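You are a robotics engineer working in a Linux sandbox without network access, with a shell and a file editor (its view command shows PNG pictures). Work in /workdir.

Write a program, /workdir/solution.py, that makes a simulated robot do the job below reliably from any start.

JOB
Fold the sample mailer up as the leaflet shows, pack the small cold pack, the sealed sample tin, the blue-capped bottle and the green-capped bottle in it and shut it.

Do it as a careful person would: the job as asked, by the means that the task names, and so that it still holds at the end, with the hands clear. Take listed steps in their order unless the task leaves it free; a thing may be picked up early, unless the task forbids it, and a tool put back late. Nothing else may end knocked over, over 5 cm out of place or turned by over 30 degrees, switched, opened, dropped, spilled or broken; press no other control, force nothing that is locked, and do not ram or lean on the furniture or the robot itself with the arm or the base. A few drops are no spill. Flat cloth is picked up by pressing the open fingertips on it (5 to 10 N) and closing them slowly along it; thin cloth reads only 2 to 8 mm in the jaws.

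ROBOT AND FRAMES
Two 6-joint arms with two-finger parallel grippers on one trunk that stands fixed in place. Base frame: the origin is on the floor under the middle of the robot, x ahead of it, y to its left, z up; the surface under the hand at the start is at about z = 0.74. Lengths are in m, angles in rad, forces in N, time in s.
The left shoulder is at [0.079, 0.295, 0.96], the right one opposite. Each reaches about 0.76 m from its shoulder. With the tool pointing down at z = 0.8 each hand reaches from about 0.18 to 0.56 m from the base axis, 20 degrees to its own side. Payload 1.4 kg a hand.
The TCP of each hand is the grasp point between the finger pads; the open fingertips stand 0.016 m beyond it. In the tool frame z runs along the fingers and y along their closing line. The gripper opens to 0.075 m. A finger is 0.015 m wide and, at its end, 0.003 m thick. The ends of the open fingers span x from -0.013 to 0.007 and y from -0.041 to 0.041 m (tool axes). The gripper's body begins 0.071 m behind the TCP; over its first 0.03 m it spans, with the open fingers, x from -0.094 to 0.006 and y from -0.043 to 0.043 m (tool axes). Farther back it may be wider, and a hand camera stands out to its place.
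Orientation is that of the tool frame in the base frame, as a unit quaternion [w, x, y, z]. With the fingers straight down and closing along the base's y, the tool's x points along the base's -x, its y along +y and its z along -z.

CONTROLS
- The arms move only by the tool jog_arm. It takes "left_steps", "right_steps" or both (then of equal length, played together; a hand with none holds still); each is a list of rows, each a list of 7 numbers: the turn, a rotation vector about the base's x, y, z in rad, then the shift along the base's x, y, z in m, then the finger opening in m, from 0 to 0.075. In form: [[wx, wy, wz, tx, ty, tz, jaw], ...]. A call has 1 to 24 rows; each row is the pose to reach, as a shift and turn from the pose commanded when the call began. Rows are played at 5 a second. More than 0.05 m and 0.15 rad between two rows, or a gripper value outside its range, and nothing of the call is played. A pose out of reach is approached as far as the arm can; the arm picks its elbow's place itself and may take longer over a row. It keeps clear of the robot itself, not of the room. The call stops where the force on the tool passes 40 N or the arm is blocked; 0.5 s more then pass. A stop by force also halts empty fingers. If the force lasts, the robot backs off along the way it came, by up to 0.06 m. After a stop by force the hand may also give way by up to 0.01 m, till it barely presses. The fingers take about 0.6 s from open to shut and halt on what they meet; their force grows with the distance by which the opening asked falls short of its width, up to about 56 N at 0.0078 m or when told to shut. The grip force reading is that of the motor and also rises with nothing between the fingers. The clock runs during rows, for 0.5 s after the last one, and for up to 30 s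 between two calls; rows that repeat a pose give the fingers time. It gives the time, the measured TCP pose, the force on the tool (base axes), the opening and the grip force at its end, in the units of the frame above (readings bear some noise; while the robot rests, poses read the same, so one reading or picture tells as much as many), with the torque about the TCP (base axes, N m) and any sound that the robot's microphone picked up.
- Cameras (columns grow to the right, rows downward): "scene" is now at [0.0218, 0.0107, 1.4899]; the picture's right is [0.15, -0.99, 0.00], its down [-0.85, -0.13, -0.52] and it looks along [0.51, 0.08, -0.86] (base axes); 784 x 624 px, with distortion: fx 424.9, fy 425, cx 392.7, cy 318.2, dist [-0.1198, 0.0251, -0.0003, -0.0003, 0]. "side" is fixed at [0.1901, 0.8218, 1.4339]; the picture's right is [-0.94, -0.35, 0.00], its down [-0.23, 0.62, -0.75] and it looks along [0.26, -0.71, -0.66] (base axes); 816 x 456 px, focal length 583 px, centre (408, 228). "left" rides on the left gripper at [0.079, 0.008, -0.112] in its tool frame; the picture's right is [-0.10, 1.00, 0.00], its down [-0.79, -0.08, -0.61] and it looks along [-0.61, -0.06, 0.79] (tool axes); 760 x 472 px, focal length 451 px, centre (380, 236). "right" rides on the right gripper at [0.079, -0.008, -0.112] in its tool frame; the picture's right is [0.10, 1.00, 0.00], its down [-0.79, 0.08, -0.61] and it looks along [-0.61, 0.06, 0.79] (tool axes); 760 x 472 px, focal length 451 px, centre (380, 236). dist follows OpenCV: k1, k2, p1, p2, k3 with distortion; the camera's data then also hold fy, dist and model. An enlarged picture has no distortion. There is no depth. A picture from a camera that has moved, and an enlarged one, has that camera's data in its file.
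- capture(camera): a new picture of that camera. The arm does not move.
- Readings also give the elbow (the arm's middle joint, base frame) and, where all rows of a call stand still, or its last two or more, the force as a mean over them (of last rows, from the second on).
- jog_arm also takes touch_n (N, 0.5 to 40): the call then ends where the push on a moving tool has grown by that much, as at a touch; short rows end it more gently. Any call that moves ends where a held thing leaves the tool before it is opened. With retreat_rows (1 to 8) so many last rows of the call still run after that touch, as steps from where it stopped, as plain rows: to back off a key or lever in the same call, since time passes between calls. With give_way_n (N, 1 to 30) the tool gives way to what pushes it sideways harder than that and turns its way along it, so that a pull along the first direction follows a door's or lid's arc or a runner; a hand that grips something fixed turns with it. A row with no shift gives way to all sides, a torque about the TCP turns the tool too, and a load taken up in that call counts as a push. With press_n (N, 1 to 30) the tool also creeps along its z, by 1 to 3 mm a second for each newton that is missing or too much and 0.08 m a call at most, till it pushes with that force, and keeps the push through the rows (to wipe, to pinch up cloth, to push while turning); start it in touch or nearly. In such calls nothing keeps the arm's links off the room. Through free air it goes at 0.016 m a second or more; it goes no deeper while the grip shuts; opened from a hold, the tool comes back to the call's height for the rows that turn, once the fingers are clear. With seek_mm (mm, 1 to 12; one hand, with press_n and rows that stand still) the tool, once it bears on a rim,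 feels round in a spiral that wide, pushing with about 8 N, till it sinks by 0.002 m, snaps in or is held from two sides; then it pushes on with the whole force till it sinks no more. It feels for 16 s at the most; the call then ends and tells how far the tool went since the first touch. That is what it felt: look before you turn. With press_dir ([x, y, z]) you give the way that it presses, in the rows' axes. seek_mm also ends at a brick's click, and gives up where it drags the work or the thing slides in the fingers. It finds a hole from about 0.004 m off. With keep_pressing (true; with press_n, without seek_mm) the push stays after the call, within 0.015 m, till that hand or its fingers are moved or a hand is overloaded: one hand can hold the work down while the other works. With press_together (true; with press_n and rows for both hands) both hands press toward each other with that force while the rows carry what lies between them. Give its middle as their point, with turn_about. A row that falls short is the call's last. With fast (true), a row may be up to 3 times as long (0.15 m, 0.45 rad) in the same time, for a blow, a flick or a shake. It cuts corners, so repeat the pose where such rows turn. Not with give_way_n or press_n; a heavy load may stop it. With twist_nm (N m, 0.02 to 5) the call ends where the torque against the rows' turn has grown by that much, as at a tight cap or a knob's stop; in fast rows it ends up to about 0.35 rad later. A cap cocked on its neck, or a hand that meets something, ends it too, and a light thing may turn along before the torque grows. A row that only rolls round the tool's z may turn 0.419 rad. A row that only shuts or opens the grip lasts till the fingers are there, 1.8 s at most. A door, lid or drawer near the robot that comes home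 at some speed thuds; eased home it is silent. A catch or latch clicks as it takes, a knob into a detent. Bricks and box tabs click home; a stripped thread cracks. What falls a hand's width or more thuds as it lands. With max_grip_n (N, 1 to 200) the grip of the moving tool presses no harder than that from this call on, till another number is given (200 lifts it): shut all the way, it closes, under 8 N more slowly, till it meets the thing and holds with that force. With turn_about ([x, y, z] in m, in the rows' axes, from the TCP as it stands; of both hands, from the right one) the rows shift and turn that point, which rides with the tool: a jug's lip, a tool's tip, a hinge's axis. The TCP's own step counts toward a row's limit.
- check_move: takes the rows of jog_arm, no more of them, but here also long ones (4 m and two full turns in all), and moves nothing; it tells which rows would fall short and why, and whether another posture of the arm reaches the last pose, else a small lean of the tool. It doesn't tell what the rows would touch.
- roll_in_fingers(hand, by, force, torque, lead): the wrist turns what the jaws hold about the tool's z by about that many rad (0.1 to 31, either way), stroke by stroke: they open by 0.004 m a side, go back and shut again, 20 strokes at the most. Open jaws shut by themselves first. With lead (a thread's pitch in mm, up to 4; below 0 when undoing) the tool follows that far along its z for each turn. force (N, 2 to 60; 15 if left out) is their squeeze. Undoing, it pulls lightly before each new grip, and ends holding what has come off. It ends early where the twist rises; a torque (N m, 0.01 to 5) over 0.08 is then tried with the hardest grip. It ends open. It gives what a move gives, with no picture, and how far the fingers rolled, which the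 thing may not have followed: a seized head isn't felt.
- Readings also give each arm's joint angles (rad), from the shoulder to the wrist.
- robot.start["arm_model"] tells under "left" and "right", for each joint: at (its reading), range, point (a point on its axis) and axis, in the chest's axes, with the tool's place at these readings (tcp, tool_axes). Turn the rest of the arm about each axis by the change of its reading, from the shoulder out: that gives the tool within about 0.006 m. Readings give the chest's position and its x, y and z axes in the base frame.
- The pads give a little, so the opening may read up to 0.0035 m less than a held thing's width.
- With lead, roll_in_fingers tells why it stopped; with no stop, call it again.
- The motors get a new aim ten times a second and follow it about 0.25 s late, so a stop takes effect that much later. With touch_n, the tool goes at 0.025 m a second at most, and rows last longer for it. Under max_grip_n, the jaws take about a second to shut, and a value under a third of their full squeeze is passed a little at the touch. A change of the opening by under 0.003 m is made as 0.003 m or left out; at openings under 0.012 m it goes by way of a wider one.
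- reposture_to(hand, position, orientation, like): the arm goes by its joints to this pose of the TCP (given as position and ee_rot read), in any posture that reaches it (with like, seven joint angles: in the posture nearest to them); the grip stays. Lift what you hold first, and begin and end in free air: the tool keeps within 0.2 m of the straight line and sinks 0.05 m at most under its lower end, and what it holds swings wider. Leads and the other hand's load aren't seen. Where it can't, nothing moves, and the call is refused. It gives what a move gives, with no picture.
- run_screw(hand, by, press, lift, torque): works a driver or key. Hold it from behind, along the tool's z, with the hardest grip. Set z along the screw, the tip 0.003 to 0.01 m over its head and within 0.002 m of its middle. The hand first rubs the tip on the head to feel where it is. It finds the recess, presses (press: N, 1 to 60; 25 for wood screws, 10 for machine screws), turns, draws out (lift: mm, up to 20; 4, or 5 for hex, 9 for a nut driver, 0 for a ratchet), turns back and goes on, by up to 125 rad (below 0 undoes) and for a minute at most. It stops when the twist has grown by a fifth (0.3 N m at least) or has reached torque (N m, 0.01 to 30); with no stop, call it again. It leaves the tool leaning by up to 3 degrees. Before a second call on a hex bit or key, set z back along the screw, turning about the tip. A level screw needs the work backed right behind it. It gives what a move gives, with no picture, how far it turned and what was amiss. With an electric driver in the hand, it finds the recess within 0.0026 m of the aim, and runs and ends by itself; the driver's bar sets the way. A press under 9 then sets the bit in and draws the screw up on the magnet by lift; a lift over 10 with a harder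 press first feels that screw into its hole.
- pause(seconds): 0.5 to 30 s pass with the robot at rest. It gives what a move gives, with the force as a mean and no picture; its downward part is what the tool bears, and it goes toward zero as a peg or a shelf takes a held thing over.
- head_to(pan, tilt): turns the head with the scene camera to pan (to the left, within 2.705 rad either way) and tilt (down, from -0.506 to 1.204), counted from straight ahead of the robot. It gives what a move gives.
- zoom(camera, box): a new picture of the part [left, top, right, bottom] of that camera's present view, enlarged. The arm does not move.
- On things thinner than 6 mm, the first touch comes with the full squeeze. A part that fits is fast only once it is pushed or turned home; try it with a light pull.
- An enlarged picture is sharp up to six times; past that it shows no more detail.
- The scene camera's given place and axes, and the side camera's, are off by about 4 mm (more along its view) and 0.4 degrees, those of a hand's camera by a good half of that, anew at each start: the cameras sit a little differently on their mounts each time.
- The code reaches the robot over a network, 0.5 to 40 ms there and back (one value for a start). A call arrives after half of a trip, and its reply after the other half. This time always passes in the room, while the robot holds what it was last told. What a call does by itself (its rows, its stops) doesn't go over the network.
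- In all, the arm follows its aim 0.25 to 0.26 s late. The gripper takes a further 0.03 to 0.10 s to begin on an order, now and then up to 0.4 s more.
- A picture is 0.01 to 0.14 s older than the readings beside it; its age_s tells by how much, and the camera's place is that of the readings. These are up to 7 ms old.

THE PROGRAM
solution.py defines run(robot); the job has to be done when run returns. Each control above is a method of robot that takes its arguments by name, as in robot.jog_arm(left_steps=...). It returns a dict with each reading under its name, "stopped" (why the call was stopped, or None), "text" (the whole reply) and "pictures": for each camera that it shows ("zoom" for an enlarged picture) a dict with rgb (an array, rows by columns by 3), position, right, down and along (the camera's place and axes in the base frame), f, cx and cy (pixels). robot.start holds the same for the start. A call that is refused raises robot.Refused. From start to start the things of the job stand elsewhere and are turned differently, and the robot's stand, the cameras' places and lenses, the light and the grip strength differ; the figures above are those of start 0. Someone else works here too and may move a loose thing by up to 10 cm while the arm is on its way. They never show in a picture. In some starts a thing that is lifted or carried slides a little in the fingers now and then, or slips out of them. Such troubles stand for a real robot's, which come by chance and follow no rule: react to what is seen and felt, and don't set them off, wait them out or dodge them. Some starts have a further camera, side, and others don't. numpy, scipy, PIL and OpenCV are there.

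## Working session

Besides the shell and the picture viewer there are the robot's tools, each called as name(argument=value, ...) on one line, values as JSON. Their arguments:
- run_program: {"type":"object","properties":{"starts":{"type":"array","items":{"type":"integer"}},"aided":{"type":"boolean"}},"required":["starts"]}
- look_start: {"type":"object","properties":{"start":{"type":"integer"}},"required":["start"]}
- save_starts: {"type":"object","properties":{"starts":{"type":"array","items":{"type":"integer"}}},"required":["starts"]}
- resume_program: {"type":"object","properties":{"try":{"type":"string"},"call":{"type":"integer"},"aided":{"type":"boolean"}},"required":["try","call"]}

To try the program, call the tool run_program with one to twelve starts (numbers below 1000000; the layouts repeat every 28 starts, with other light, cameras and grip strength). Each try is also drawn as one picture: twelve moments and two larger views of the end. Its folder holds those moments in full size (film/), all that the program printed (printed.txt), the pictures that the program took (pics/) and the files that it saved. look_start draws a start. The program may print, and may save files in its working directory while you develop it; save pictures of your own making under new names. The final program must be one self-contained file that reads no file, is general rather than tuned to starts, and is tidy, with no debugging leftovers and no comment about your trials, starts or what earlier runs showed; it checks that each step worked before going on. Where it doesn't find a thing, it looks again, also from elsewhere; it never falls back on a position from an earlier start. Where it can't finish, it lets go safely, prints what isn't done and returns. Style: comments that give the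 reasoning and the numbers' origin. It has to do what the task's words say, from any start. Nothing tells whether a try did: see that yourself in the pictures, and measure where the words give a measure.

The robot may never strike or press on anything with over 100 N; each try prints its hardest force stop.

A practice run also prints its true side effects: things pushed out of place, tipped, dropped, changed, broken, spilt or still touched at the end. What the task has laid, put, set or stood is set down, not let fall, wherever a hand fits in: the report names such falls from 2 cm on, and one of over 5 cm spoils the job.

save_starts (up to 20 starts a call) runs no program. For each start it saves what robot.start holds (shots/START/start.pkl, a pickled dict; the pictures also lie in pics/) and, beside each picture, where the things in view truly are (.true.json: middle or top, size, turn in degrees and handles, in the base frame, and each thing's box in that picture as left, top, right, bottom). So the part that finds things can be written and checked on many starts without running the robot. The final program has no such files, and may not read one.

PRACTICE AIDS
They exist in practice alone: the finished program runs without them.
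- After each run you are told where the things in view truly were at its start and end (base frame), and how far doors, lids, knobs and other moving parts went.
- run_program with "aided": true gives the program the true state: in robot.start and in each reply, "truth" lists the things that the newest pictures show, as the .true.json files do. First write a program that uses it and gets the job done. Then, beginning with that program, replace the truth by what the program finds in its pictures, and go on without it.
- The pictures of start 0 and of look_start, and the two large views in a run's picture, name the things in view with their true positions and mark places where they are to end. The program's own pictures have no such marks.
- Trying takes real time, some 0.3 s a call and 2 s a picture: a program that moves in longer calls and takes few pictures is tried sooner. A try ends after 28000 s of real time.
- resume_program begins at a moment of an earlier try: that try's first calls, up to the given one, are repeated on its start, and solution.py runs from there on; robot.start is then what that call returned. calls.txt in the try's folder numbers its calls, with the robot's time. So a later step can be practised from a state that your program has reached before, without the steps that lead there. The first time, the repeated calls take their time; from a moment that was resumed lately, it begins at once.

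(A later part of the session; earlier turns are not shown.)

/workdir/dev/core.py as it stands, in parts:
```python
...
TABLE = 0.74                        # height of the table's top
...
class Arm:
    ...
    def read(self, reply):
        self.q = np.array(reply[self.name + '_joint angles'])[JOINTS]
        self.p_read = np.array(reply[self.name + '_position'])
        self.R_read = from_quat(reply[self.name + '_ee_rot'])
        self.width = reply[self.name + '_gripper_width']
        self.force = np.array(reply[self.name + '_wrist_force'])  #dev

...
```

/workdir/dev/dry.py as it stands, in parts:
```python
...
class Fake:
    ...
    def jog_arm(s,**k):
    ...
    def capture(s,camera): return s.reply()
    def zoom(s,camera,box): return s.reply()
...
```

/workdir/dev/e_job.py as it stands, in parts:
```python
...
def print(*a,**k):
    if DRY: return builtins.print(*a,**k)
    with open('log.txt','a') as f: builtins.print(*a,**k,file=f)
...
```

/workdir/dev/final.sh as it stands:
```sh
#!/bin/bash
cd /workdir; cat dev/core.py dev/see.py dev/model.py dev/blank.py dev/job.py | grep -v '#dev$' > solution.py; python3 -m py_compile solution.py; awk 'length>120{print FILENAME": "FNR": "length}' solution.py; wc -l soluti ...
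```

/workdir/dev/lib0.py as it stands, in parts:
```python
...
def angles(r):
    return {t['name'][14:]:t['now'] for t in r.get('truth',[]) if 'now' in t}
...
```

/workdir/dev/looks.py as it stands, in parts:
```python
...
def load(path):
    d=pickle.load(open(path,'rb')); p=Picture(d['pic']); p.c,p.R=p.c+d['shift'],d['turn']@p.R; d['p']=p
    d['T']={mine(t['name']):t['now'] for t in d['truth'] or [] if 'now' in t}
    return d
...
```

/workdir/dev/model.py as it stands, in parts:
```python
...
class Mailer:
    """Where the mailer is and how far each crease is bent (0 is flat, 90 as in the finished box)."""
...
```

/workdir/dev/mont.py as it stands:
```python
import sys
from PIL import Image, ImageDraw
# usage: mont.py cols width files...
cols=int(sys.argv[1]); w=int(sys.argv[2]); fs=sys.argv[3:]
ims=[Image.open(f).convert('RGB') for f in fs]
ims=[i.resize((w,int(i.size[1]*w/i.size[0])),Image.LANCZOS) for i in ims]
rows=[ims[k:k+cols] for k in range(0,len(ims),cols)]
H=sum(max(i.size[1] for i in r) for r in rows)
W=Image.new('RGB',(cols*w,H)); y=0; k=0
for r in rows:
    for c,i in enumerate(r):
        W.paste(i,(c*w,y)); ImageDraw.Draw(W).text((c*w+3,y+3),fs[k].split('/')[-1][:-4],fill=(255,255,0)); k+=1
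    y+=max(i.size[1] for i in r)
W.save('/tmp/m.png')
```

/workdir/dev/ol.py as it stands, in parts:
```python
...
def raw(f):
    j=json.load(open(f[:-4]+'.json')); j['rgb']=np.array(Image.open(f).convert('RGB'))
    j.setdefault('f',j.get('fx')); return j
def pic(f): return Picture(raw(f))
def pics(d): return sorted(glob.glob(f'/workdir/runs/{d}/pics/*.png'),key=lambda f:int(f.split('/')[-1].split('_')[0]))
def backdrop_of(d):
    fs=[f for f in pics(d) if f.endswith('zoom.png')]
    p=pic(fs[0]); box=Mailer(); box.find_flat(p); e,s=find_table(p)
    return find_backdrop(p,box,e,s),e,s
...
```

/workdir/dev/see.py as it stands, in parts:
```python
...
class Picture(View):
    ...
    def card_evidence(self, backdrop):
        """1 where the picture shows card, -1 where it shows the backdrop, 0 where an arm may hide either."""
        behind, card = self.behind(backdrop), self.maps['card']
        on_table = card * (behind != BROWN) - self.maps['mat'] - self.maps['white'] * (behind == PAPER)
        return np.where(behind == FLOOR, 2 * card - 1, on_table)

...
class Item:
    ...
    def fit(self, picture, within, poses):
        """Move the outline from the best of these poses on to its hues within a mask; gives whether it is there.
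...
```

```bash
cd /workdir; for n in 533 553 572 599 600 601 602 603 604 615 641; do echo -n "$n "; python3 -c "
import json; d=json.load(open('runs/088_start510/pics/${n}_zoom.json')); print(d['f'],d['cx'],d['cy'],d['along'])"; done; python3 dev/mont.py 1 1400 runs/088_start510/film/09_958s.png
```

```text
533 1495.1 383.9 362.3 [0.5393, -0.0005, -0.8421]
553 1495.1 383.9 362.3 [0.5393, -0.0005, -0.8421]
572 1495.1 383.9 362.3 [0.5393, -0.0005, -0.8421]
599 1495.1 383.9 362.3 [0.5393, -0.0005, -0.8421]
600 1508.6 382.2 459.2 [0.5393, -0.0005, -0.8421]
601 1475.0 382.4 262.4 [0.5393, -0.0005, -0.8421]
602 1492.8 498.7 362.4 [0.5393, -0.0005, -0.8421]
603 1491.0 266.1 364.0 [0.5393, -0.0005, -0.8421]
604 1403.2 -10.1 368.6 [0.5393, -0.0005, -0.8421]
615 1403.2 -10.1 367.0 [0.5393, -0.0005, -0.8421]
641 1403.2 -10.1 368.6 [0.5393, -0.0005, -0.8421]
```

View /tmp/m.png

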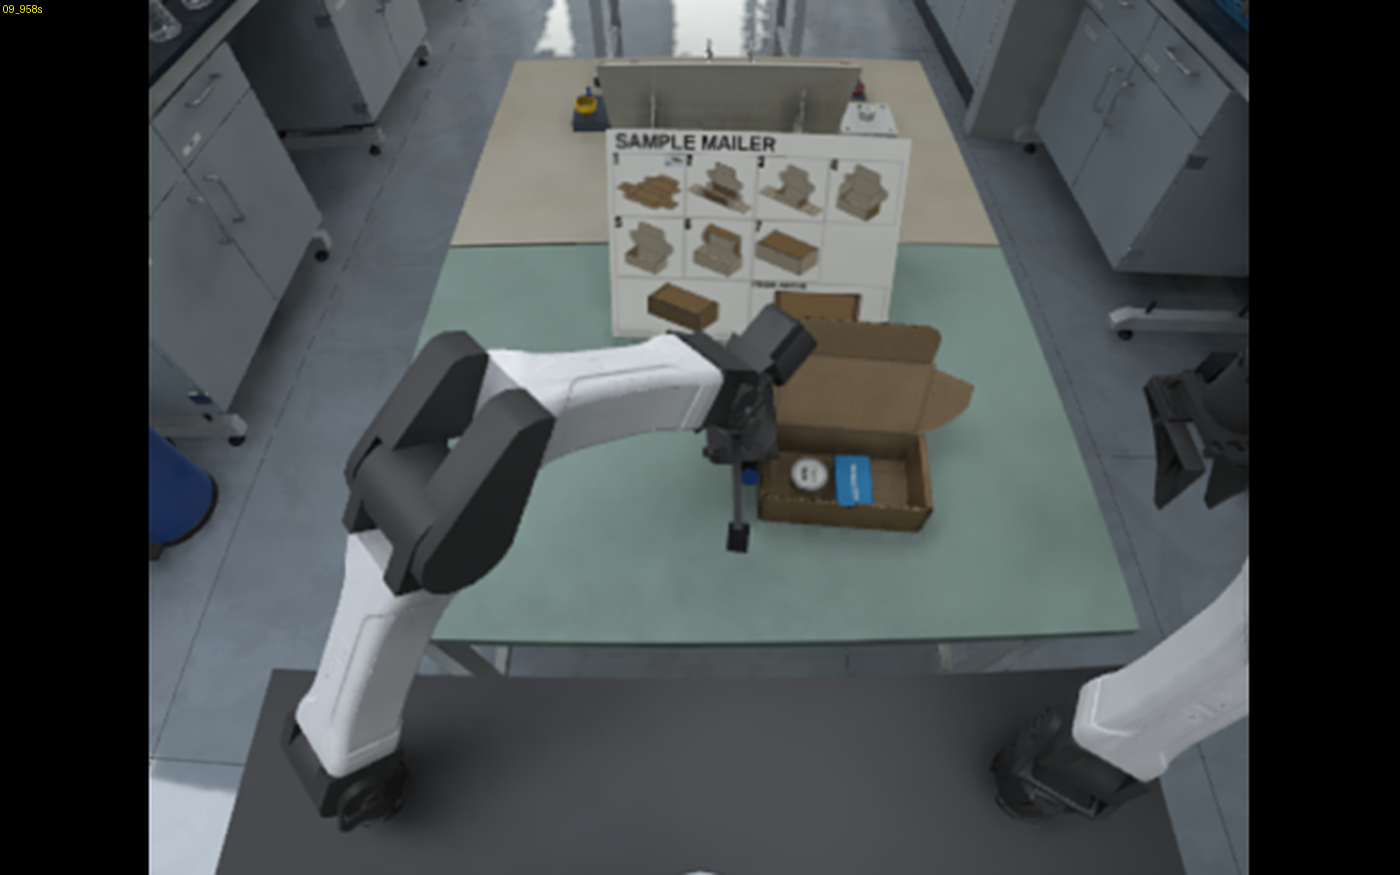

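```bash
cd /workdir; fs=""; for s in 500 501 502 503 504 505 506 507 508 509 511; do f=$(ls runs/088_start$s/pics/*zoom.png | sed 's/.*\///' | sort -n | tail -1); cp runs/088_start$s/pics/$f /tmp/end_$s.png; fs="$fs /tmp/end_$s.png"; echo $s $(cat runs/088_start$s/printed.txt); done; python3 dev/mont.py 4 400 $fs
```

```text
500 The mailer is folded, packed and shut.
501 The mailer is folded, packed and shut.
502 The mailer is folded, packed and shut.
503 The mailer is folded, packed and shut.
504 The mailer is folded, packed and shut.
505 The mailer is folded, packed and shut.
506 The mailer is folded, packed and shut.
507 The mailer is folded, packed and shut.
508 The mailer is folded, packed and shut.
509 The mailer is folded, packed and shut.
511 The mailer is folded, packed and shut.
```

View /tmp/m.png

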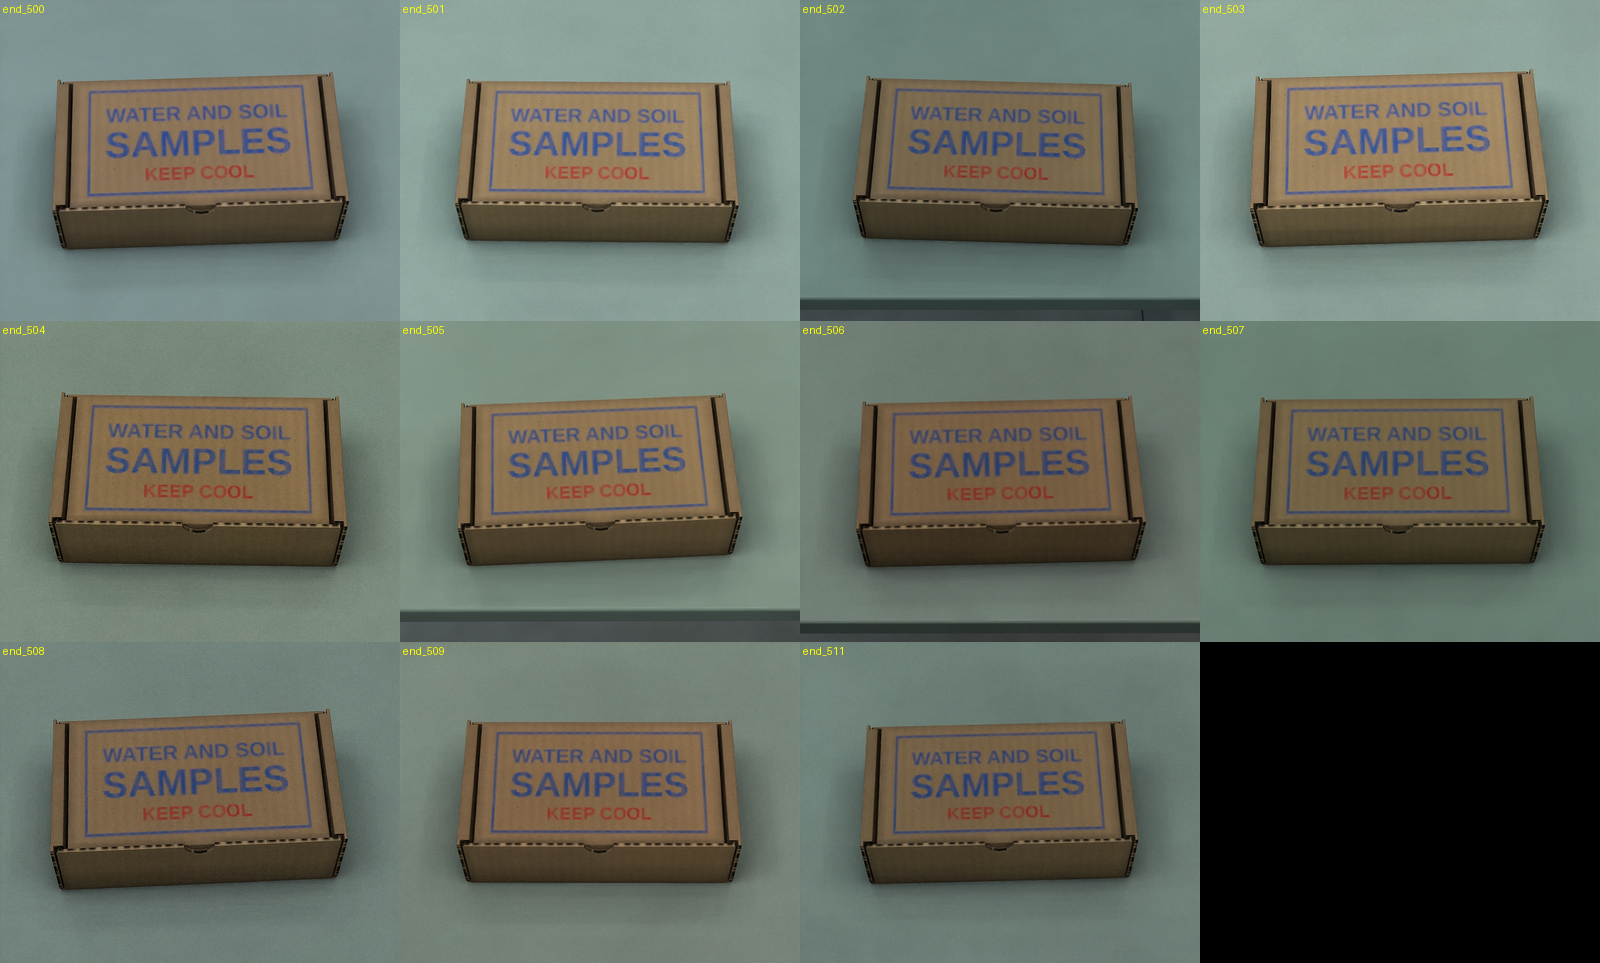

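```bash
cd /workdir; cat > dev/contents.py <<'E'
import glob,json,sys,shutil,subprocess
run=sys.argv[1]; out=[]
for s in sys.argv[2:]:
    n=lambda f:int(f.split('/')[-1].split('_')[0])
    fs=sorted(glob.glob(f'runs/{run}_start{s}/pics/*zoom.json'),key=n)
    F=[json.load(open(f))['f'] for f in fs]
    k=max(i for i in range(len(fs)-2) if F[i]>2150 and F[i+1]<2000 and F[i+2]<2100)
    shutil.copy(fs[k][:-4]+'png',f'/tmp/in_{s}.png'); out.append(f'/tmp/in_{s}.png')
subprocess.run(['python3','dev/mont.py','4','400']+out)
E
python3 dev/contents.py 088 500 501 502 503 504 505 506 507 508 509 511
```

```text
(no output)
```

View /tmp/m.png

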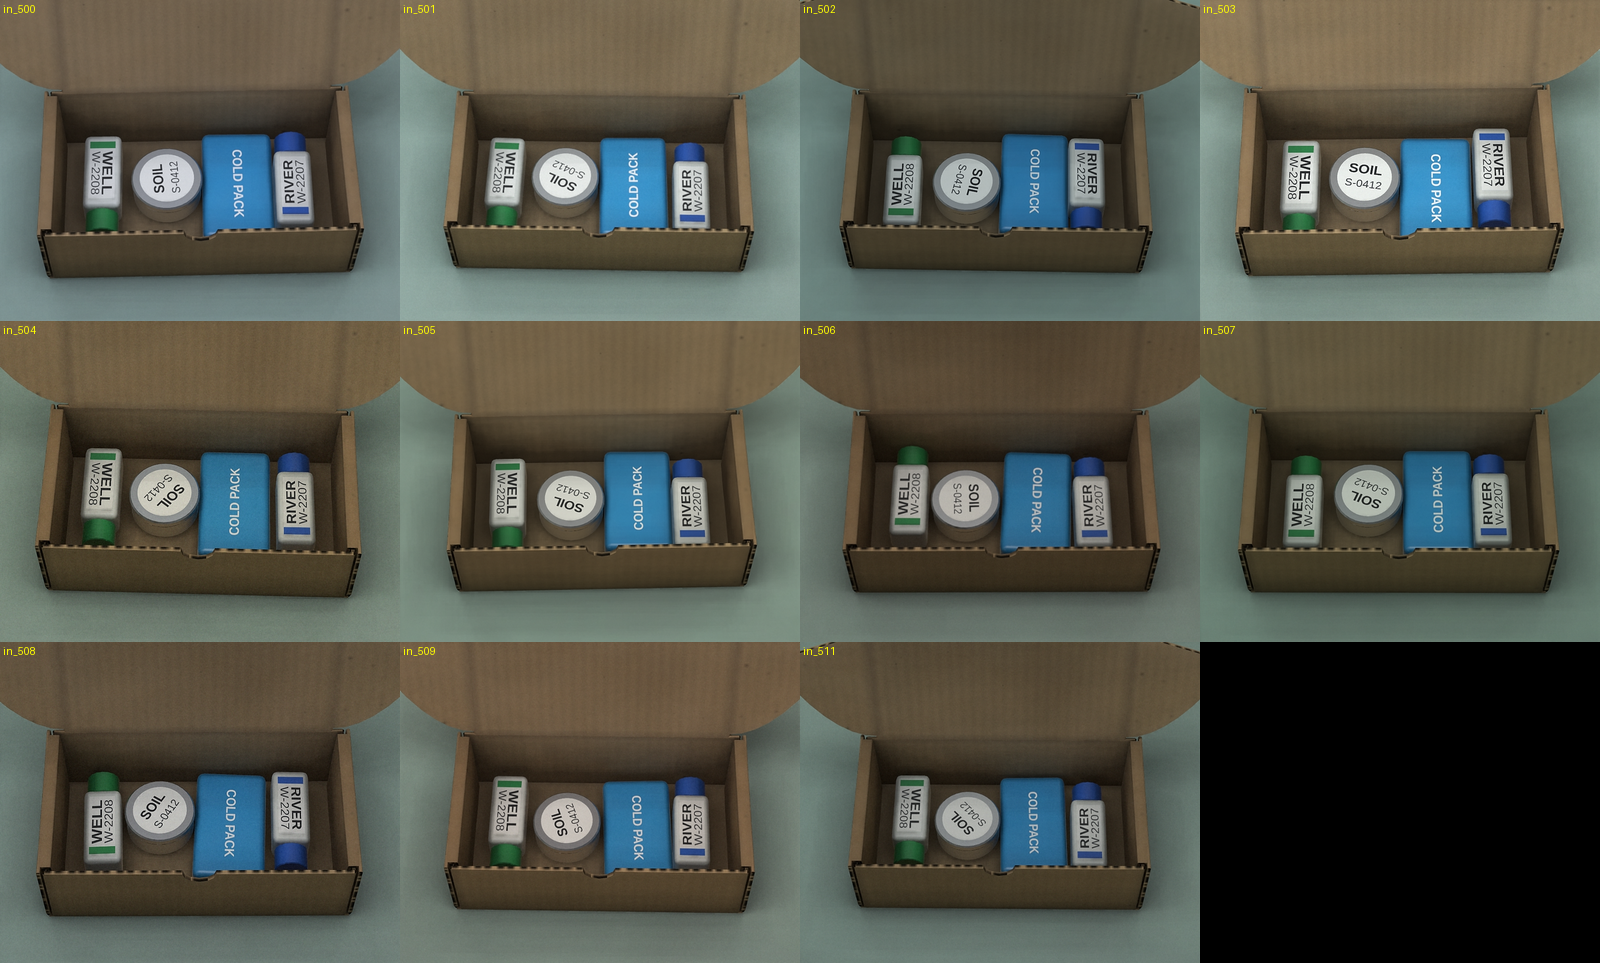

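```bash
cd /workdir; cat dev/ol.py; cat dev/model.py; grep -n "def things_to_pack" -A22 dev/see.py
```

```text
"""offline helpers: load saved pictures with the current sources"""
import json,glob,numpy as np
from PIL import Image
src=''.join(open(f'/workdir/dev/{n}.py').read() for n in 'core see model blank job'.split())
exec(compile(src,'src','exec'))
def raw(f):
    j=json.load(open(f[:-4]+'.json')); j['rgb']=np.array(Image.open(f).convert('RGB'))
    j.setdefault('f',j.get('fx')); return j
def pic(f): return Picture(raw(f))
def pics(d): return sorted(glob.glob(f'/workdir/runs/{d}/pics/*.png'),key=lambda f:int(f.split('/')[-1].split('_')[0]))
def backdrop_of(d):
    fs=[f for f in pics(d) if f.endswith('zoom.png')]
    p=pic(fs[0]); box=Mailer(); box.find_flat(p); e,s=find_table(p)
    return find_backdrop(p,box,e,s),e,s
def outline(im,p,solids,col=(255,0,0)):
    for c in solids:
        cv2.polylines(im,[cv2.convexHull(np.round(p.project(c)).astype(np.int32))],True,col,1)
    return im


# -------------------------------------------------------------------------------------------------------- the mailer

def mirrored(half):
    return half + [(x, -y) for x, y in half[::-1] if y]


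def cutting_pattern():
    """For each panel: its parent, a point of its crease, the direction away from that, and its outline.

    The figures (mm, on the flat blank) are measured on enlarged pictures of the blank.
    """
    panels = {
        'base': (None, None, None, mirrored([(-54, 103.3), (54, 103.3)])),
        'front wall': ('base', (-54, 0), (-1, 0), mirrored(
            [(-108.3, 0), (-109.8, 5.6), (-113.8, 9.6), (-119.3, 11.2), (-119.3, 100.2), (-54, 100.2)])),
        'back wall': ('base', (54, 0), (1, 0), mirrored([(54, 100.2), (118.6, 100.2)])),
        'lid': ('back wall', (118.6, 0), (1, 0), mirrored([(118.6, 91.6), (223, 91.6)])),
        'flap': ('lid', (223, 0), (1, 0), mirrored(
            [(223, 87.7), (262, 87.7), (270, 86.2), (277.6, 81.4), (282.4, 74.2), (284, 65.8)]))}
    for side, s in SIDE.items():
        for part, parent, outline in (
                ('front ear', 'front wall', [(-57.5, 100.2), (-117.1, 100.2), (-116, 124.8), (-101.6, 150),
                                             (-60.5, 150)]),
                ('back ear', 'back wall', [(57.5, 100.2), (117.1, 100.2), (116, 124.8), (101.6, 150), (60.5, 150)]),
                ('outer wall', 'base', [(-55.6, 103.3), (-55.6, 168.2), (55.6, 168.2), (55.6, 103.3)]),
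                ('wall top', side + ' outer wall', [(-52, 168.2), (-52, 175.1), (52, 175.1), (52, 168.2)]),
                ('inner wall', side + ' wall top', [(-51.6, 175.1), (-47.8, 238), (47.8, 238), (51.6, 175.1)]),
                ('wing', 'lid', [(121.3, 91.6), (124.3, 103), (128.3, 112), (134.2, 120.8), (142.2, 129.8),
                                 (153, 139), (166.6, 148.3), (198.3, 148.3), (218.8, 91.6)])):
            panels[f'{side} {part}'] = parent, (0, s * outline[0][1]), (0, s), [(x, s * y) for x, y in outline]
    return panels


def rim(outline):
    """Pairs of points, a short way apart, every 4 mm along the edges of both faces of a panel."""
    corners = np.array(outline, float)
    return np.array([(*(a + (t + dt) * unit(b - a)), z) for a, b in zip(corners, np.roll(corners, -1, 0))
                     for t in np.arange(2, np.linalg.norm(b - a), 4) for z in (0, 3) for dt in (0, 0.1)])


PANELS = cutting_pattern()
BLANK = [panel[3] for panel in PANELS.values()]
SLABS = {name: np.array([(*p, z) for p in panel[3] for z in (0, 3)]) for name, panel in PANELS.items()}
RIMS = {name: rim(panel[3]) for name, panel in PANELS.items()}
# The blue frame that is printed on the lid's outside, and lines 3.5 mm inside and outside of it.
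FRAMES = [rim(rectangle(129 - d, 215.7 + d, 80.3 + d))[::4] for d in (-3.5, 0, 3.5)]


def panel_frames(angles):
    """For each panel (R, t): a point p of the flat blank lies at R p + t in the mailer's frame."""
    frames = {'base': (np.eye(3), np.zeros(3))}
    for name, (parent, point, away, _) in PANELS.items():
        if parent:
            R, t = frames[parent]
            pivot = np.array([*point, 1.5])
            Q = R @ rot(np.radians(angles[name]) * np.array([away[1], -away[0], 0.0]))
            frames[name] = Q, R @ pivot + t - Q @ pivot
    return frames


class Mailer:
    """Where the mailer is and how far each crease is bent (0 is flat, 90 as in the finished box)."""

    def __init__(self):
        self.origin, self.yaw = np.array([0.0, 0.0, TABLE]), 0.0
        self.angles = dict.fromkeys(list(PANELS)[1:], 0.0)
        self.loose = []     # the panels that any touch may bend; each look measures them anew

    @property
    def R(self):
        return rz(self.yaw)

    def at(self, *point):
        """A point of the mailer's frame, in the base frame."""
        return self.origin + self.R @ point / 1000

    def local(self, p):
        return self.R.T @ (p - self.origin) * 1000

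    def on(self, panel, point, **angles):
        """Where a point of the flat blank is, now or at other angles, and how its panel is turned."""
        R, t = panel_frames({**self.angles, **angles})[panel]
        return self.at(*(R @ point + t)), self.R @ R

    def lies_at(self, origin, yaw, within, degrees):
        return np.linalg.norm(self.origin - origin) < within and abs(self.yaw - yaw) < degrees

    def solids(self, shapes=SLABS):
        turn = self.R.T / 1000
        return [self.origin + (shapes[name] @ R.T + t) @ turn for name, (R, t) in panel_frames(self.angles).items()]

    def find_flat(self, picture):
        """Search the table for the flat blank; gives how well it fits (1 if all under its outline is card)."""
        card = picture.from_above(picture.maps['card'] - picture.maps['mat'], TABLE + BOARD)
        best = -1
        # The yaws lie around 90 degrees, which the blank is turned to first. Beyond x = 0.65 no hand could work.
        for yaw in range(-90, 270, 6):
            score = mean_under(card, stencil(BLANK, yaw, 241)) * (GRID[..., 0] < 0.65)
            if score.max() > best:
                best, self.origin, self.yaw = score.max(), np.r_[GRID.reshape(-1, 2)[score.argmax()], TABLE], yaw
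        return best

    def fit(self, picture, evidence, panels):
        """Move the model, and bend these panels, till its outline is the card's; gives the share of it that fits."""
        start = np.array([*self.origin[:2] * 1000, self.yaw, *(self.angles[p] for p in panels)])

        def put(v, shapes):
            self.origin, self.yaw = np.array([v[0] / 1000, v[1] / 1000, TABLE]), v[2]
            self.angles.update(zip(panels, v[3:]))
            return self.solids(shapes)

        def overlap(v):
            # A degree away from the expected angle costs 10 pixels.
            return picture.cover(evidence, put(v, SLABS))[0] - 10 * np.abs(v - start)[3:].sum()

        # Coarsely, by the area that overlaps: first the place, then each panel over its range, then all together.
        v = climb(overlap, start, [16, 16, 6] + [0] * len(panels), 2)[1]
        for k in (k for k, panel in enumerate(panels, 3) if panel.endswith('outer wall')):
            # A side's three panels move together: flat, bent in, sprung back from a roll, or rolled in.
            folds = itertools.product(range(0, 91, 15), ((0, 0), (55, 10), (50, 55), (87, 93)))
            v = max([v] + [np.r_[v[:k], outer, fold, v[k + 3:]] for outer, fold in folds], key=overlap)
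            start[k:k + 3] = v[k:k + 3]
        for axis, panel in zip(np.eye(len(v))[3:], panels):
            # From one place a panel has the same outline at two angles; only ears and lid are ever bent backward.
            least = -70 if panel.endswith('ear') else -32 if panel == 'lid' else -6
            options = [v + d * axis for d in range(-140, 141, 10) if least < v @ axis + d < 125]
            v = max(options, key=overlap, default=v)
        v = climb(overlap, v, [8, 8, 3] + [8] * len(panels), 2)[1]

        # Finely, by robust least squares on the edges, which are sought ever nearer (r pixels) to the outline.
        prior = np.r_[0.001, 0.001, 0.001, [0.01] * len(panels)]
        for r in (30, 30, 20, 20, 12, 12, 8, 5):
            mask = cv2.morphologyEx(picture.cover(evidence, put(v, SLABS))[1], cv2.MORPH_CLOSE, np.ones((7, 7)))
            ends = picture.project(np.concatenate(put(v, RIMS))).reshape(-1, 2, 2)
            uv, n = ends[:, 0], unit((ends[:, 1] - ends[:, 0]) @ [[0, 1], [-1, 0]] + 1e-9)
            inside = picture.sample(mask.astype(np.float32), along(uv, n, [-1.5, 1.5]))
            n *= np.sign(inside[:, :1] - inside[:, 1:])
            outermost = np.abs(inside[:, 0] - inside[:, 1]) > 0.9
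            # Along each normal the edge is where the evidence summed from inside has one clear peak.
            s = np.arange(-r, r + 1.0)
            sums = picture.sample(evidence, along(uv, n, s)).cumsum(1)
            peak = sums > sums.max(1, keepdims=True) - 0.6
            ok = outermost & (sums.max(1) > np.maximum(sums[:, 0], sums[:, -1]) + 1.5) & (peak.sum(1) < 7)
            y = ((peak * (s + 0.5)).sum(1) / peak.sum(1))[ok]
            J = np.stack([((picture.project(np.concatenate(put(v + d, RIMS))[::2]) - uv) * n).sum(1)[ok] / 0.01
                          for d in 0.01 * np.eye(len(v))], 1)
            w = np.ones(len(y))
            for _ in range(6):
                H = J.T @ (J * w[:, None]) + np.diag(prior)
                x = np.linalg.solve(H, J.T @ (w * y) + prior * (start - v))
                w = 1 / (1 + ((y - J @ x) / (r / 3)) ** 2) ** 2
            v = v + x * min(1, 15 / np.abs(x).max(initial=1e-9))
        # An angle that the outline hardly shows stays as expected.
        put(np.where(np.sqrt(np.diag(np.linalg.inv(H))) < 2.5, v, start), SLABS)
        shown = outermost & (picture.sample(np.abs(evidence), along(uv, n, [-4, 4])).min(1) > 0.5)
        return (np.abs(y) < 3)[shown[ok]].sum() / max(shown.sum(), 1)

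    def printed_angle(self, picture):
        """The lid's angle by the blue frame that is printed on it, or None if that is not seen."""
        def contrast(lid):
            R, t = panel_frames({**self.angles, 'lid': lid})['lid']
            lines = [picture.project(self.origin + (P @ R.T + t) @ self.R.T / 1000) for P in FRAMES]
            inner, line, outer = (picture.sample(picture.blue, uv[None]).mean() for uv in lines)
            return line - max(inner, outer)
        lid = max(range(35, 97), key=contrast)
        print('  frame', lid, round(float(contrast(lid)), 2), round(float(contrast(91)), 2))  #dev
        # The print is bluer than the card by 0.8; a quarter of that is well above the pictures' grain.
        return lid if contrast(lid) > 0.2 else None


def along(uv, normals, offsets):
    """For each pixel, the points at these offsets along its normal."""
    return uv[:, None] + np.asarray(offsets)[:, None] * normals[:, None]
218:def things_to_pack():
219-    """In the order of the job. They lie in one row on the floor: bottle, cold pack, tin, bottle.
220-
221-    The row is 162 mm long, which leaves the lid's wings 13 mm at each side wall. A thing is lowered with a finger's
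222-    room beside it and then moved up to its neighbour; the finger between tin and cold pack shifts the pack by 5 mm.
223-    """
224-    def bottle(hue):
225-        return (74, 26, 26), [('white', rectangle(-37, 22, 12.5), (1, 25)), (hue, rectangle(22, 37, 9.5), (3.5, 22.5))]
226-    # A tin that slips out of the fingers may come to stand on its rim, and fits under the lid like that too.
227-    # Its metal mirrors the mat, except where it faces up: on the rim, that is a band 38 mm long.
228-    return [Item('cold pack', (-24, -24, 0), ((85, 50, 18), [('cyan', rectangle(-42, 42, 24.5), (1, 17))])),
229-            Item('sample tin', (35, 29, 0), ((50, 50, 22), [('white', circle(24), (20, 22))]),
230-                 ((50, 22, 50), [('white', rectangle(-19, 19, 11), (8, 45))])),
231-            Item('blue-capped bottle', (-73, -68, 6), bottle('blue')),
232-            Item('green-capped bottle', (73, 68, 10), bottle('green'))]
```

```bash
cd /workdir; cat > /tmp/a.py <<'E'
import sys; sys.path.insert(0,'/workdir/dev')
from ol import *
def shut_box():
    b=Mailer(); b.origin=np.array([0.44,0,TABLE])
    for k in b.angles:
        b.angles[k]=0 if k in('lid','flap') or 'wing' in k else 90
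    b.angles['lid']=-10; b.angles['flap']=22
    return b
for s in range(500,512):
    d=f'088_start{s}'; bd=backdrop_of(d)[0]; fs=pics(d); out=[]
    for i,f in enumerate(fs):
        if i>60 and f.endswith(('left.png','right.png')) and fs[i+1].endswith('zoom.png'):
            p=pic(fs[i+1]); b=shut_box()
            if raw(fs[i+1])['f']<1200: continue
            q=b.fit(p,p.card_evidence(bd),['lid','flap'])
            a=np.array(raw(f)['along']); 
            out.append(f"{f.split('/')[-1][:-4]} lean~{np.degrees(np.arccos(-a[2]))-37.7:.0f} x{b.origin[0]:.3f} lid{b.angles['lid']:.0f} fl{b.angles['flap']:.0f}")
    print(s,' | '.join(out[:5]))
E
python3 /tmp/a.py 2>&1 | grep -v '^  '
```

```text
500 489_right lean~29 x0.431 lid-20 fl24 | 518_right lean~28 x0.431 lid-20 fl24 | 551_left lean~31 x0.431 lid-20 fl24 | 585_left lean~31 x0.431 lid-20 fl23
501 474_right lean~31 x0.431 lid-17 fl17 | 504_right lean~16 x0.431 lid-17 fl16 | 537_left lean~26 x0.431 lid-17 fl16 | 568_left lean~26 x0.431 lid-17 fl17
502 475_right lean~25 x0.430 lid-8 fl13 | 511_right lean~25 x0.430 lid-8 fl13 | 551_left lean~42 x0.430 lid-8 fl13 | 570_left lean~33 x0.430 lid-8 fl13 | 603_left lean~32 x0.431 lid-8 fl13
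503 523_right lean~27 x0.429 lid-22 fl26 | 554_right lean~28 x0.429 lid-22 fl26 | 586_left lean~27 x0.429 lid-22 fl26 | 620_left lean~27 x0.429 lid-22 fl26
504 489_right lean~15 x0.436 lid-22 fl28 | 521_left lean~23 x0.436 lid-22 fl28 | 554_left lean~26 x0.436 lid-22 fl28 | 573_left lean~23 x0.436 lid-22 fl28
505 507_right lean~31 x0.433 lid-20 fl25 | 540_right lean~31 x0.434 lid-20 fl25 | 573_left lean~27 x0.434 lid-20 fl25 | 603_left lean~26 x0.433 lid-20 fl25
506 470_right lean~26 x0.436 lid-15 fl26 | 504_right lean~25 x0.440 lid-15 fl26 | 537_left lean~30 x0.440 lid-15 fl26 | 574_left lean~30 x0.440 lid-15 fl26
507 478_right lean~26 x0.434 lid-21 fl26 | 509_right lean~26 x0.434 lid-21 fl26 | 542_left lean~30 x0.434 lid-21 fl26 | 571_left lean~29 x0.433 lid-21 fl26
508 527_right lean~26 x0.430 lid-13 fl24 | 562_right lean~26 x0.430 lid-13 fl24 | 597_left lean~29 x0.430 lid-13 fl24 | 634_left lean~29 x0.430 lid-13 fl24
509 475_right lean~24 x0.430 lid-15 fl17 | 507_right lean~24 x0.430 lid-15 fl17 | 543_left lean~31 x0.430 lid-15 fl17 | 578_left lean~28 x0.430 lid-15 fl17
510 495_right lean~10 x0.433 lid-20 fl19 | 526_right lean~33 x0.433 lid-20 fl19 | 561_left lean~25 x0.433 lid-20 fl19 | 609_left lean~25 x0.440 lid-10 fl22 | 646_left lean~25 x0.440 lid-10 fl22
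511 514_right lean~30 x0.435 lid-10 fl20 | 547_right lean~30 x0.434 lid-10 fl20 | 579_left lean~31 x0.434 lid-10 fl20 | 614_left lean~31 x0.434 lid-10 fl20
```

```bash
cd /workdir; cat > solution.py <<'E'
import numpy as np
def show(r,tag):
    T={t['name']:t for t in r.get('truth',[])}
    print(tag,r['time'],np.round(r['left_position'],3),np.round(r['left_ee_rot'],3),r['left_gripper_width'],r['left_wrist_force'])
    for n in ('sample mailer','blue-capped bottle','sample mailer lid'):
        if n in T: print('   ',n,{k:v for k,v in T[n].items() if k in('centre','yaw','tilt','now')})
def run(robot):
    r=robot.start; w=0.0
    show(r,'start')
    def look(tag):
        r=robot.capture(camera='scene'); show(r,tag)
        try: robot.capture(camera='side')
        except Exception as e: pass
        robot.capture(camera='left')
    look('0')
    for k,d in enumerate([(0,-0.05,0.057)]+[(0.002,-0.05,0)]*3):
        robot.jog_arm(left_steps=[[0,0,0,*(np.array(d)*t).tolist(),0.0] for t in (0.33,0.67,1)])
        look(str(k+1))
E
```

```text
(no output)
```

resume_program(try="088_start510", call=521, aided=true)

```text
start 510: the program crashed; ended at 955 s after 1 calls; force stops 0; side effects: ml river is still touched; picture: runs/089_start510/film.png
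truly, at the start (base frame, m): sample mailer middle [0.485, -0.007, 0.741], turned 90.0 degrees; small cold pack middle [0.334, -0.455, 0.749], turned 20.0 degrees; sample mailer inside top [0.481, -0.007, 0.743], turned 90.0 degrees; sealed sample tin middle [0.367, -0.276, 0.751], turned 4.0 degrees; blue-capped bottle middle [0.342, 0.286, 0.753], turned 143.0 degrees; green-capped bottle middle [0.276, 0.156, 0.753], turned -105.0 degrees; sample mailer left back ear middle [0.401, -0.131, 0.741], turned to 0.0 degrees (shut 90.0, open 0.0); sample mailer left lid wing middle [0.315, -0.124, 0.741], turned to 0.0 degrees (shut 90.0, open 0.0); sample mailer left wall top middle [0.487, -0.178, 0.741], turned to 0.0 degrees (shut 90.0, open 0.0); sample mailer left outer wall middle [0.486, -0.143, 0.741], turned to -0.0 degrees (shut 90.0, open 0.0); sample mailer left inner wall middle [0.487, -0.214, 0.741], turned to 0.0 degrees (shut 90.0, open 0.0); sample mailer right lid wing middle [0.313, 0.108, 0.741], turned to 0.0 degrees (shut 90.0, open 0.0); sample mailer tuck flap middle [0.233, -0.009, 0.741], turned to -0.0 degrees (shut 90.0, open 0.0); sample mailer lid middle [0.314, -0.008, 0.741], turned to -0.0 degrees (shut 90.0, open 0.0); sample mailer back wall middle [0.399, -0.007, 0.741], turned to -0.0 degrees (shut 90.0, open 0.0); sample mailer right back ear middle [0.399, 0.117, 0.741], turned to 0.0 degrees (shut 90.0, open 0.0)
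truly, at the end (base frame, m): sample mailer middle [0.431, -0.006, 0.741], turned -91.0 degrees; small cold pack middle [0.434, -0.034, 0.752], turned 3.0 degrees; sample mailer inside top [0.435, -0.006, 0.743], turned -91.0 degrees; sealed sample tin middle [0.438, 0.024, 0.754], turned -1.0 degrees; blue-capped bottle middle [0.425, 0.234, 0.778], turned 178.0 degrees; green-capped bottle middle [0.579, 0.379, 0.753], turned 9.0 degrees; sample mailer left wall top middle [0.432, 0.095, 0.807], turned to 90.3 degrees (shut 90.0, open 0.0); sample mailer left outer wall middle [0.432, 0.098, 0.774], turned to 89.6 degrees (shut 90.0, open 0.0); sample mailer left front ear middle [0.401, 0.095, 0.773], turned to 89.5 degrees (shut 90.0, open 0.0); sample mailer left inner wall middle [0.432, 0.091, 0.775], turned to 89.1 degrees (shut 90.0, open 0.0); sample mailer left back ear middle [0.462, 0.094, 0.773], turned to 89.5 degrees (shut 90.0, open 0.0); sample mailer left lid wing middle [0.504, 0.11, 0.856], turned to 0.3 degrees (shut 90.0, open 0.0); sample mailer front wall middle [0.377, -0.005, 0.774], turned to 89.2 degrees (shut 90.0, open 0.0); sample mailer back wall middle [0.486, -0.006, 0.774], turned to 89.3 degrees (shut 90.0, open 0.0); sample mailer lid middle [0.503, -0.006, 0.856], turned to -18.7 degrees (shut 90.0, open 0.0); sample mailer tuck flap middle [0.522, -0.006, 0.934], turned to 17.8 degrees (shut 90.0, open 0.0)
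truly, parts that move: sample mailer left back ear turns from 90 (shut) to 0 (open) degrees: 0 at the start, -76.1 to 147.9 on the way, 89.5 at the end; sample mailer left lid wing turns from 90 (shut) to 0 (open) degrees: 0 at the start, 0 to 0.4 on the way, 0.3 at the end; sample mailer left wall top turns from 90 (shut) to 0 (open) degrees: 0 at the start, 0 to 98.9 on the way, 90.3 at the end; sample mailer left outer wall turns from 90 (shut) to 0 (open) degrees: -0 at the start, -0.1 to 90.4 on the way, 89.6 at the end; sample mailer left inner wall turns from 90 (shut) to 0 (open) degrees: 0 at the start, -0.1 to 106.3 on the way, 89.1 at the end; sample mailer right lid wing turns from 90 (shut) to 0 (open) degrees: 0 at the start, -6.9 to 0.5 on the way, -0.9 at the end; sample mailer tuck flap turns from 90 (shut) to 0 (open) degrees: -0 at the start, -0 to 21.7 on the way, 17.8 at the end; sample mailer lid turns from 90 (shut) to 0 (open) degrees: -0 at the start, -45.7 to 11.4 on the way, -18.7 at the end
start 954.5 [0.414 0.236 0.803] [ 0.205  0.009  0.978 -0.022] 0.0252 [4.1, 0.6, -1.2]
    sample mailer {'centre': [0.431, -0.006, 0.741], 'yaw': -91.0, 'tilt': 0}
    blue-capped bottle {'centre': [0.425, 0.234, 0.778], 'yaw': 178.0, 'tilt': 31}
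    sample mailer lid {'centre': [0.503, -0.006, 0.856], 'now': -18.7}
Traceback (most recent call last):
  File "solution.py", line 15, in run
    look('0')
    ~~~~^^^^^
  File "solution.py", line 11, in look
    r=robot.capture(camera='scene'); show(r,tag)
                                     ~~~~^^^^^^^
  File "solution.py", line 4, in show
    print(tag,r['time'],np.round(r['left_position'],3),np.round(r['left_ee_rot'],3),r['left_gripper_width'],r['left_wrist_force'])
              ~^^^^^^^^
KeyError: 'time'
```

```bash
cd /workdir; python3 - <<'E'
s=open('solution.py').read()
s=s.replace("print(tag,r['time'],np.round(r['left_position'],3),np.round(r['left_ee_rot'],3),r['left_gripper_width'],r['left_wrist_force'])","print(tag,r.get('left_position'),r.get('left_gripper_width'),r.get('left_wrist_force'))")
s=s.replace("robot.capture(camera='side')","robot.zoom(camera='side',box=[250,100,570,280])")
open('solution.py','w').write(s)
E
```

```text
(no output)
```

resume_program(try="088_start510", call=521, aided=true)

```text
start 510: the program ran to its end; ended at 959 s after 19 calls; force stops 0; side effects: ml river is still touched; picture: runs/090_start510/film.png
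truly, at the start (base frame, m): sample mailer middle [0.485, -0.007, 0.741], turned 90.0 degrees; small cold pack middle [0.334, -0.455, 0.749], turned 20.0 degrees; sample mailer inside top [0.481, -0.007, 0.743], turned 90.0 degrees; sealed sample tin middle [0.367, -0.276, 0.751], turned 4.0 degrees; blue-capped bottle middle [0.342, 0.286, 0.753], turned 143.0 degrees; green-capped bottle middle [0.276, 0.156, 0.753], turned -105.0 degrees; sample mailer left back ear middle [0.401, -0.131, 0.741], turned to 0.0 degrees (shut 90.0, open 0.0); sample mailer left lid wing middle [0.315, -0.124, 0.741], turned to 0.0 degrees (shut 90.0, open 0.0); sample mailer left wall top middle [0.487, -0.178, 0.741], turned to 0.0 degrees (shut 90.0, open 0.0); sample mailer left outer wall middle [0.486, -0.143, 0.741], turned to -0.0 degrees (shut 90.0, open 0.0); sample mailer left inner wall middle [0.487, -0.214, 0.741], turned to 0.0 degrees (shut 90.0, open 0.0); sample mailer right lid wing middle [0.313, 0.108, 0.741], turned to 0.0 degrees (shut 90.0, open 0.0); sample mailer tuck flap middle [0.233, -0.009, 0.741], turned to -0.0 degrees (shut 90.0, open 0.0); sample mailer lid middle [0.314, -0.008, 0.741], turned to -0.0 degrees (shut 90.0, open 0.0); sample mailer back wall middle [0.399, -0.007, 0.741], turned to -0.0 degrees (shut 90.0, open 0.0); sample mailer right back ear middle [0.399, 0.117, 0.741], turned to 0.0 degrees (shut 90.0, open 0.0)
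truly, at the end (base frame, m): sample mailer middle [0.431, -0.006, 0.741], turned -91.0 degrees; small cold pack middle [0.434, -0.034, 0.752], turned 3.0 degrees; sample mailer inside top [0.435, -0.006, 0.743], turned -91.0 degrees; sealed sample tin middle [0.438, 0.024, 0.754], turned -1.0 degrees; blue-capped bottle middle [0.434, 0.026, 0.838], turned 177.0 degrees; green-capped bottle middle [0.579, 0.379, 0.753], turned 9.0 degrees; sample mailer lid middle [0.503, -0.006, 0.856], turned to -18.7 degrees (shut 90.0, open 0.0); sample mailer left wall top middle [0.432, 0.095, 0.807], turned to 90.3 degrees (shut 90.0, open 0.0); sample mailer front wall middle [0.377, -0.005, 0.774], turned to 89.2 degrees (shut 90.0, open 0.0); sample mailer left inner wall middle [0.432, 0.091, 0.775], turned to 89.1 degrees (shut 90.0, open 0.0); sample mailer left lid wing middle [0.504, 0.11, 0.856], turned to 0.3 degrees (shut 90.0, open 0.0); sample mailer left outer wall middle [0.432, 0.098, 0.774], turned to 89.6 degrees (shut 90.0, open 0.0); sample mailer back wall middle [0.486, -0.006, 0.774], turned to 89.3 degrees (shut 90.0, open 0.0); sample mailer left back ear middle [0.462, 0.094, 0.773], turned to 89.5 degrees (shut 90.0, open 0.0); sample mailer tuck flap middle [0.522, -0.006, 0.934], turned to 17.8 degrees (shut 90.0, open 0.0); sample mailer right wall top middle [0.43, -0.106, 0.806], turned to 90.8 degrees (shut 90.0, open 0.0)
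truly, parts that move: sample mailer left back ear turns from 90 (shut) to 0 (open) degrees: 0 at the start, 0 to 89.5 on the way, 89.5 at the end; sample mailer left lid wing turns from 90 (shut) to 0 (open) degrees: 0 at the start, 0 to 0.3 on the way, 0.3 at the end; sample mailer left wall top turns from 90 (shut) to 0 (open) degrees: 0 at the start, 0 to 90.3 on the way, 90.3 at the end; sample mailer left outer wall turns from 90 (shut) to 0 (open) degrees: -0 at the start, -0 to 89.6 on the way, 89.6 at the end; sample mailer left inner wall turns from 90 (shut) to 0 (open) degrees: 0 at the start, 0 to 89.1 on the way, 89.1 at the end; sample mailer right lid wing turns from 90 (shut) to 0 (open) degrees: 0 at the start, 0 to 0 on the way, 0 at the end; sample mailer tuck flap turns from 90 (shut) to 0 (open) degrees: -0 at the start, -0 to 17.8 on the way, 17.8 at the end; sample mailer lid turns from 90 (shut) to 0 (open) degrees: -0 at the start, -18.7 to -0 on the way, -18.7 at the end
start [0.4135, 0.2362, 0.803] 0.0252 [4.1, 0.6, -1.2]
    sample mailer {'centre': [0.431, -0.006, 0.741], 'yaw': -91.0, 'tilt': 0}
    blue-capped bottle {'centre': [0.425, 0.234, 0.778], 'yaw': 178.0, 'tilt': 31}
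    sample mailer lid {'centre': [0.503, -0.006, 0.856], 'now': -18.7}
0 None None None
    sample mailer {'centre': [0.431, -0.006, 0.741], 'yaw': -91.0, 'tilt': 0}
    blue-capped bottle {'centre': [0.425, 0.234, 0.778], 'yaw': 178.0, 'tilt': 31}
    sample mailer lid {'centre': [0.503, -0.006, 0.856], 'now': -18.7}
1 None None None
    sample mailer {'centre': [0.431, -0.006, 0.741], 'yaw': -91.0, 'tilt': 0}
    blue-capped bottle {'centre': [0.423, 0.182, 0.829], 'yaw': 178.0, 'tilt': 30}
    sample mailer lid {'centre': [0.503, -0.006, 0.856], 'now': -18.7}
2 None None None
    sample mailer {'centre': [0.431, -0.006, 0.741], 'yaw': -91.0, 'tilt': 0}
    blue-capped bottle {'centre': [0.428, 0.129, 0.838], 'yaw': 177.0, 'tilt': 29}
    sample mailer lid {'centre': [0.503, -0.006, 0.856], 'now': -18.7}
3 None None None
    sample mailer {'centre': [0.431, -0.006, 0.741], 'yaw': -91.0, 'tilt': 0}
    blue-capped bottle {'centre': [0.431, 0.077, 0.837], 'yaw': 177.0, 'tilt': 29}
    sample mailer lid {'centre': [0.503, -0.006, 0.856], 'now': -18.7}
4 None None None
    sample mailer {'centre': [0.431, -0.006, 0.741], 'yaw': -91.0, 'tilt': 0}
    blue-capped bottle {'centre': [0.434, 0.026, 0.838], 'yaw': 177.0, 'tilt': 29}
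    sample mailer lid {'centre': [0.503, -0.006, 0.856], 'now': -18.7}
```

```bash
cd /workdir; ls runs/090_start510/pics/*.png | sed 's/.*\///' | tr '\n' ' '; python3 dev/mont.py 3 520 runs/088_start510/pics/561_left.png $(ls runs/090_start510/pics/*left.png | head -2 | tail -1) $(ls runs/090_start510/pics/*zoom.png | head -4)
```

```text
577_scene.png 578_zoom.png 579_left.png 581_scene.png 582_zoom.png 583_left.png 585_scene.png 586_zoom.png 587_left.png 589_scene.png 590_zoom.png 591_left.png 593_scene.png 594_zoom.png 595_left.png 
```

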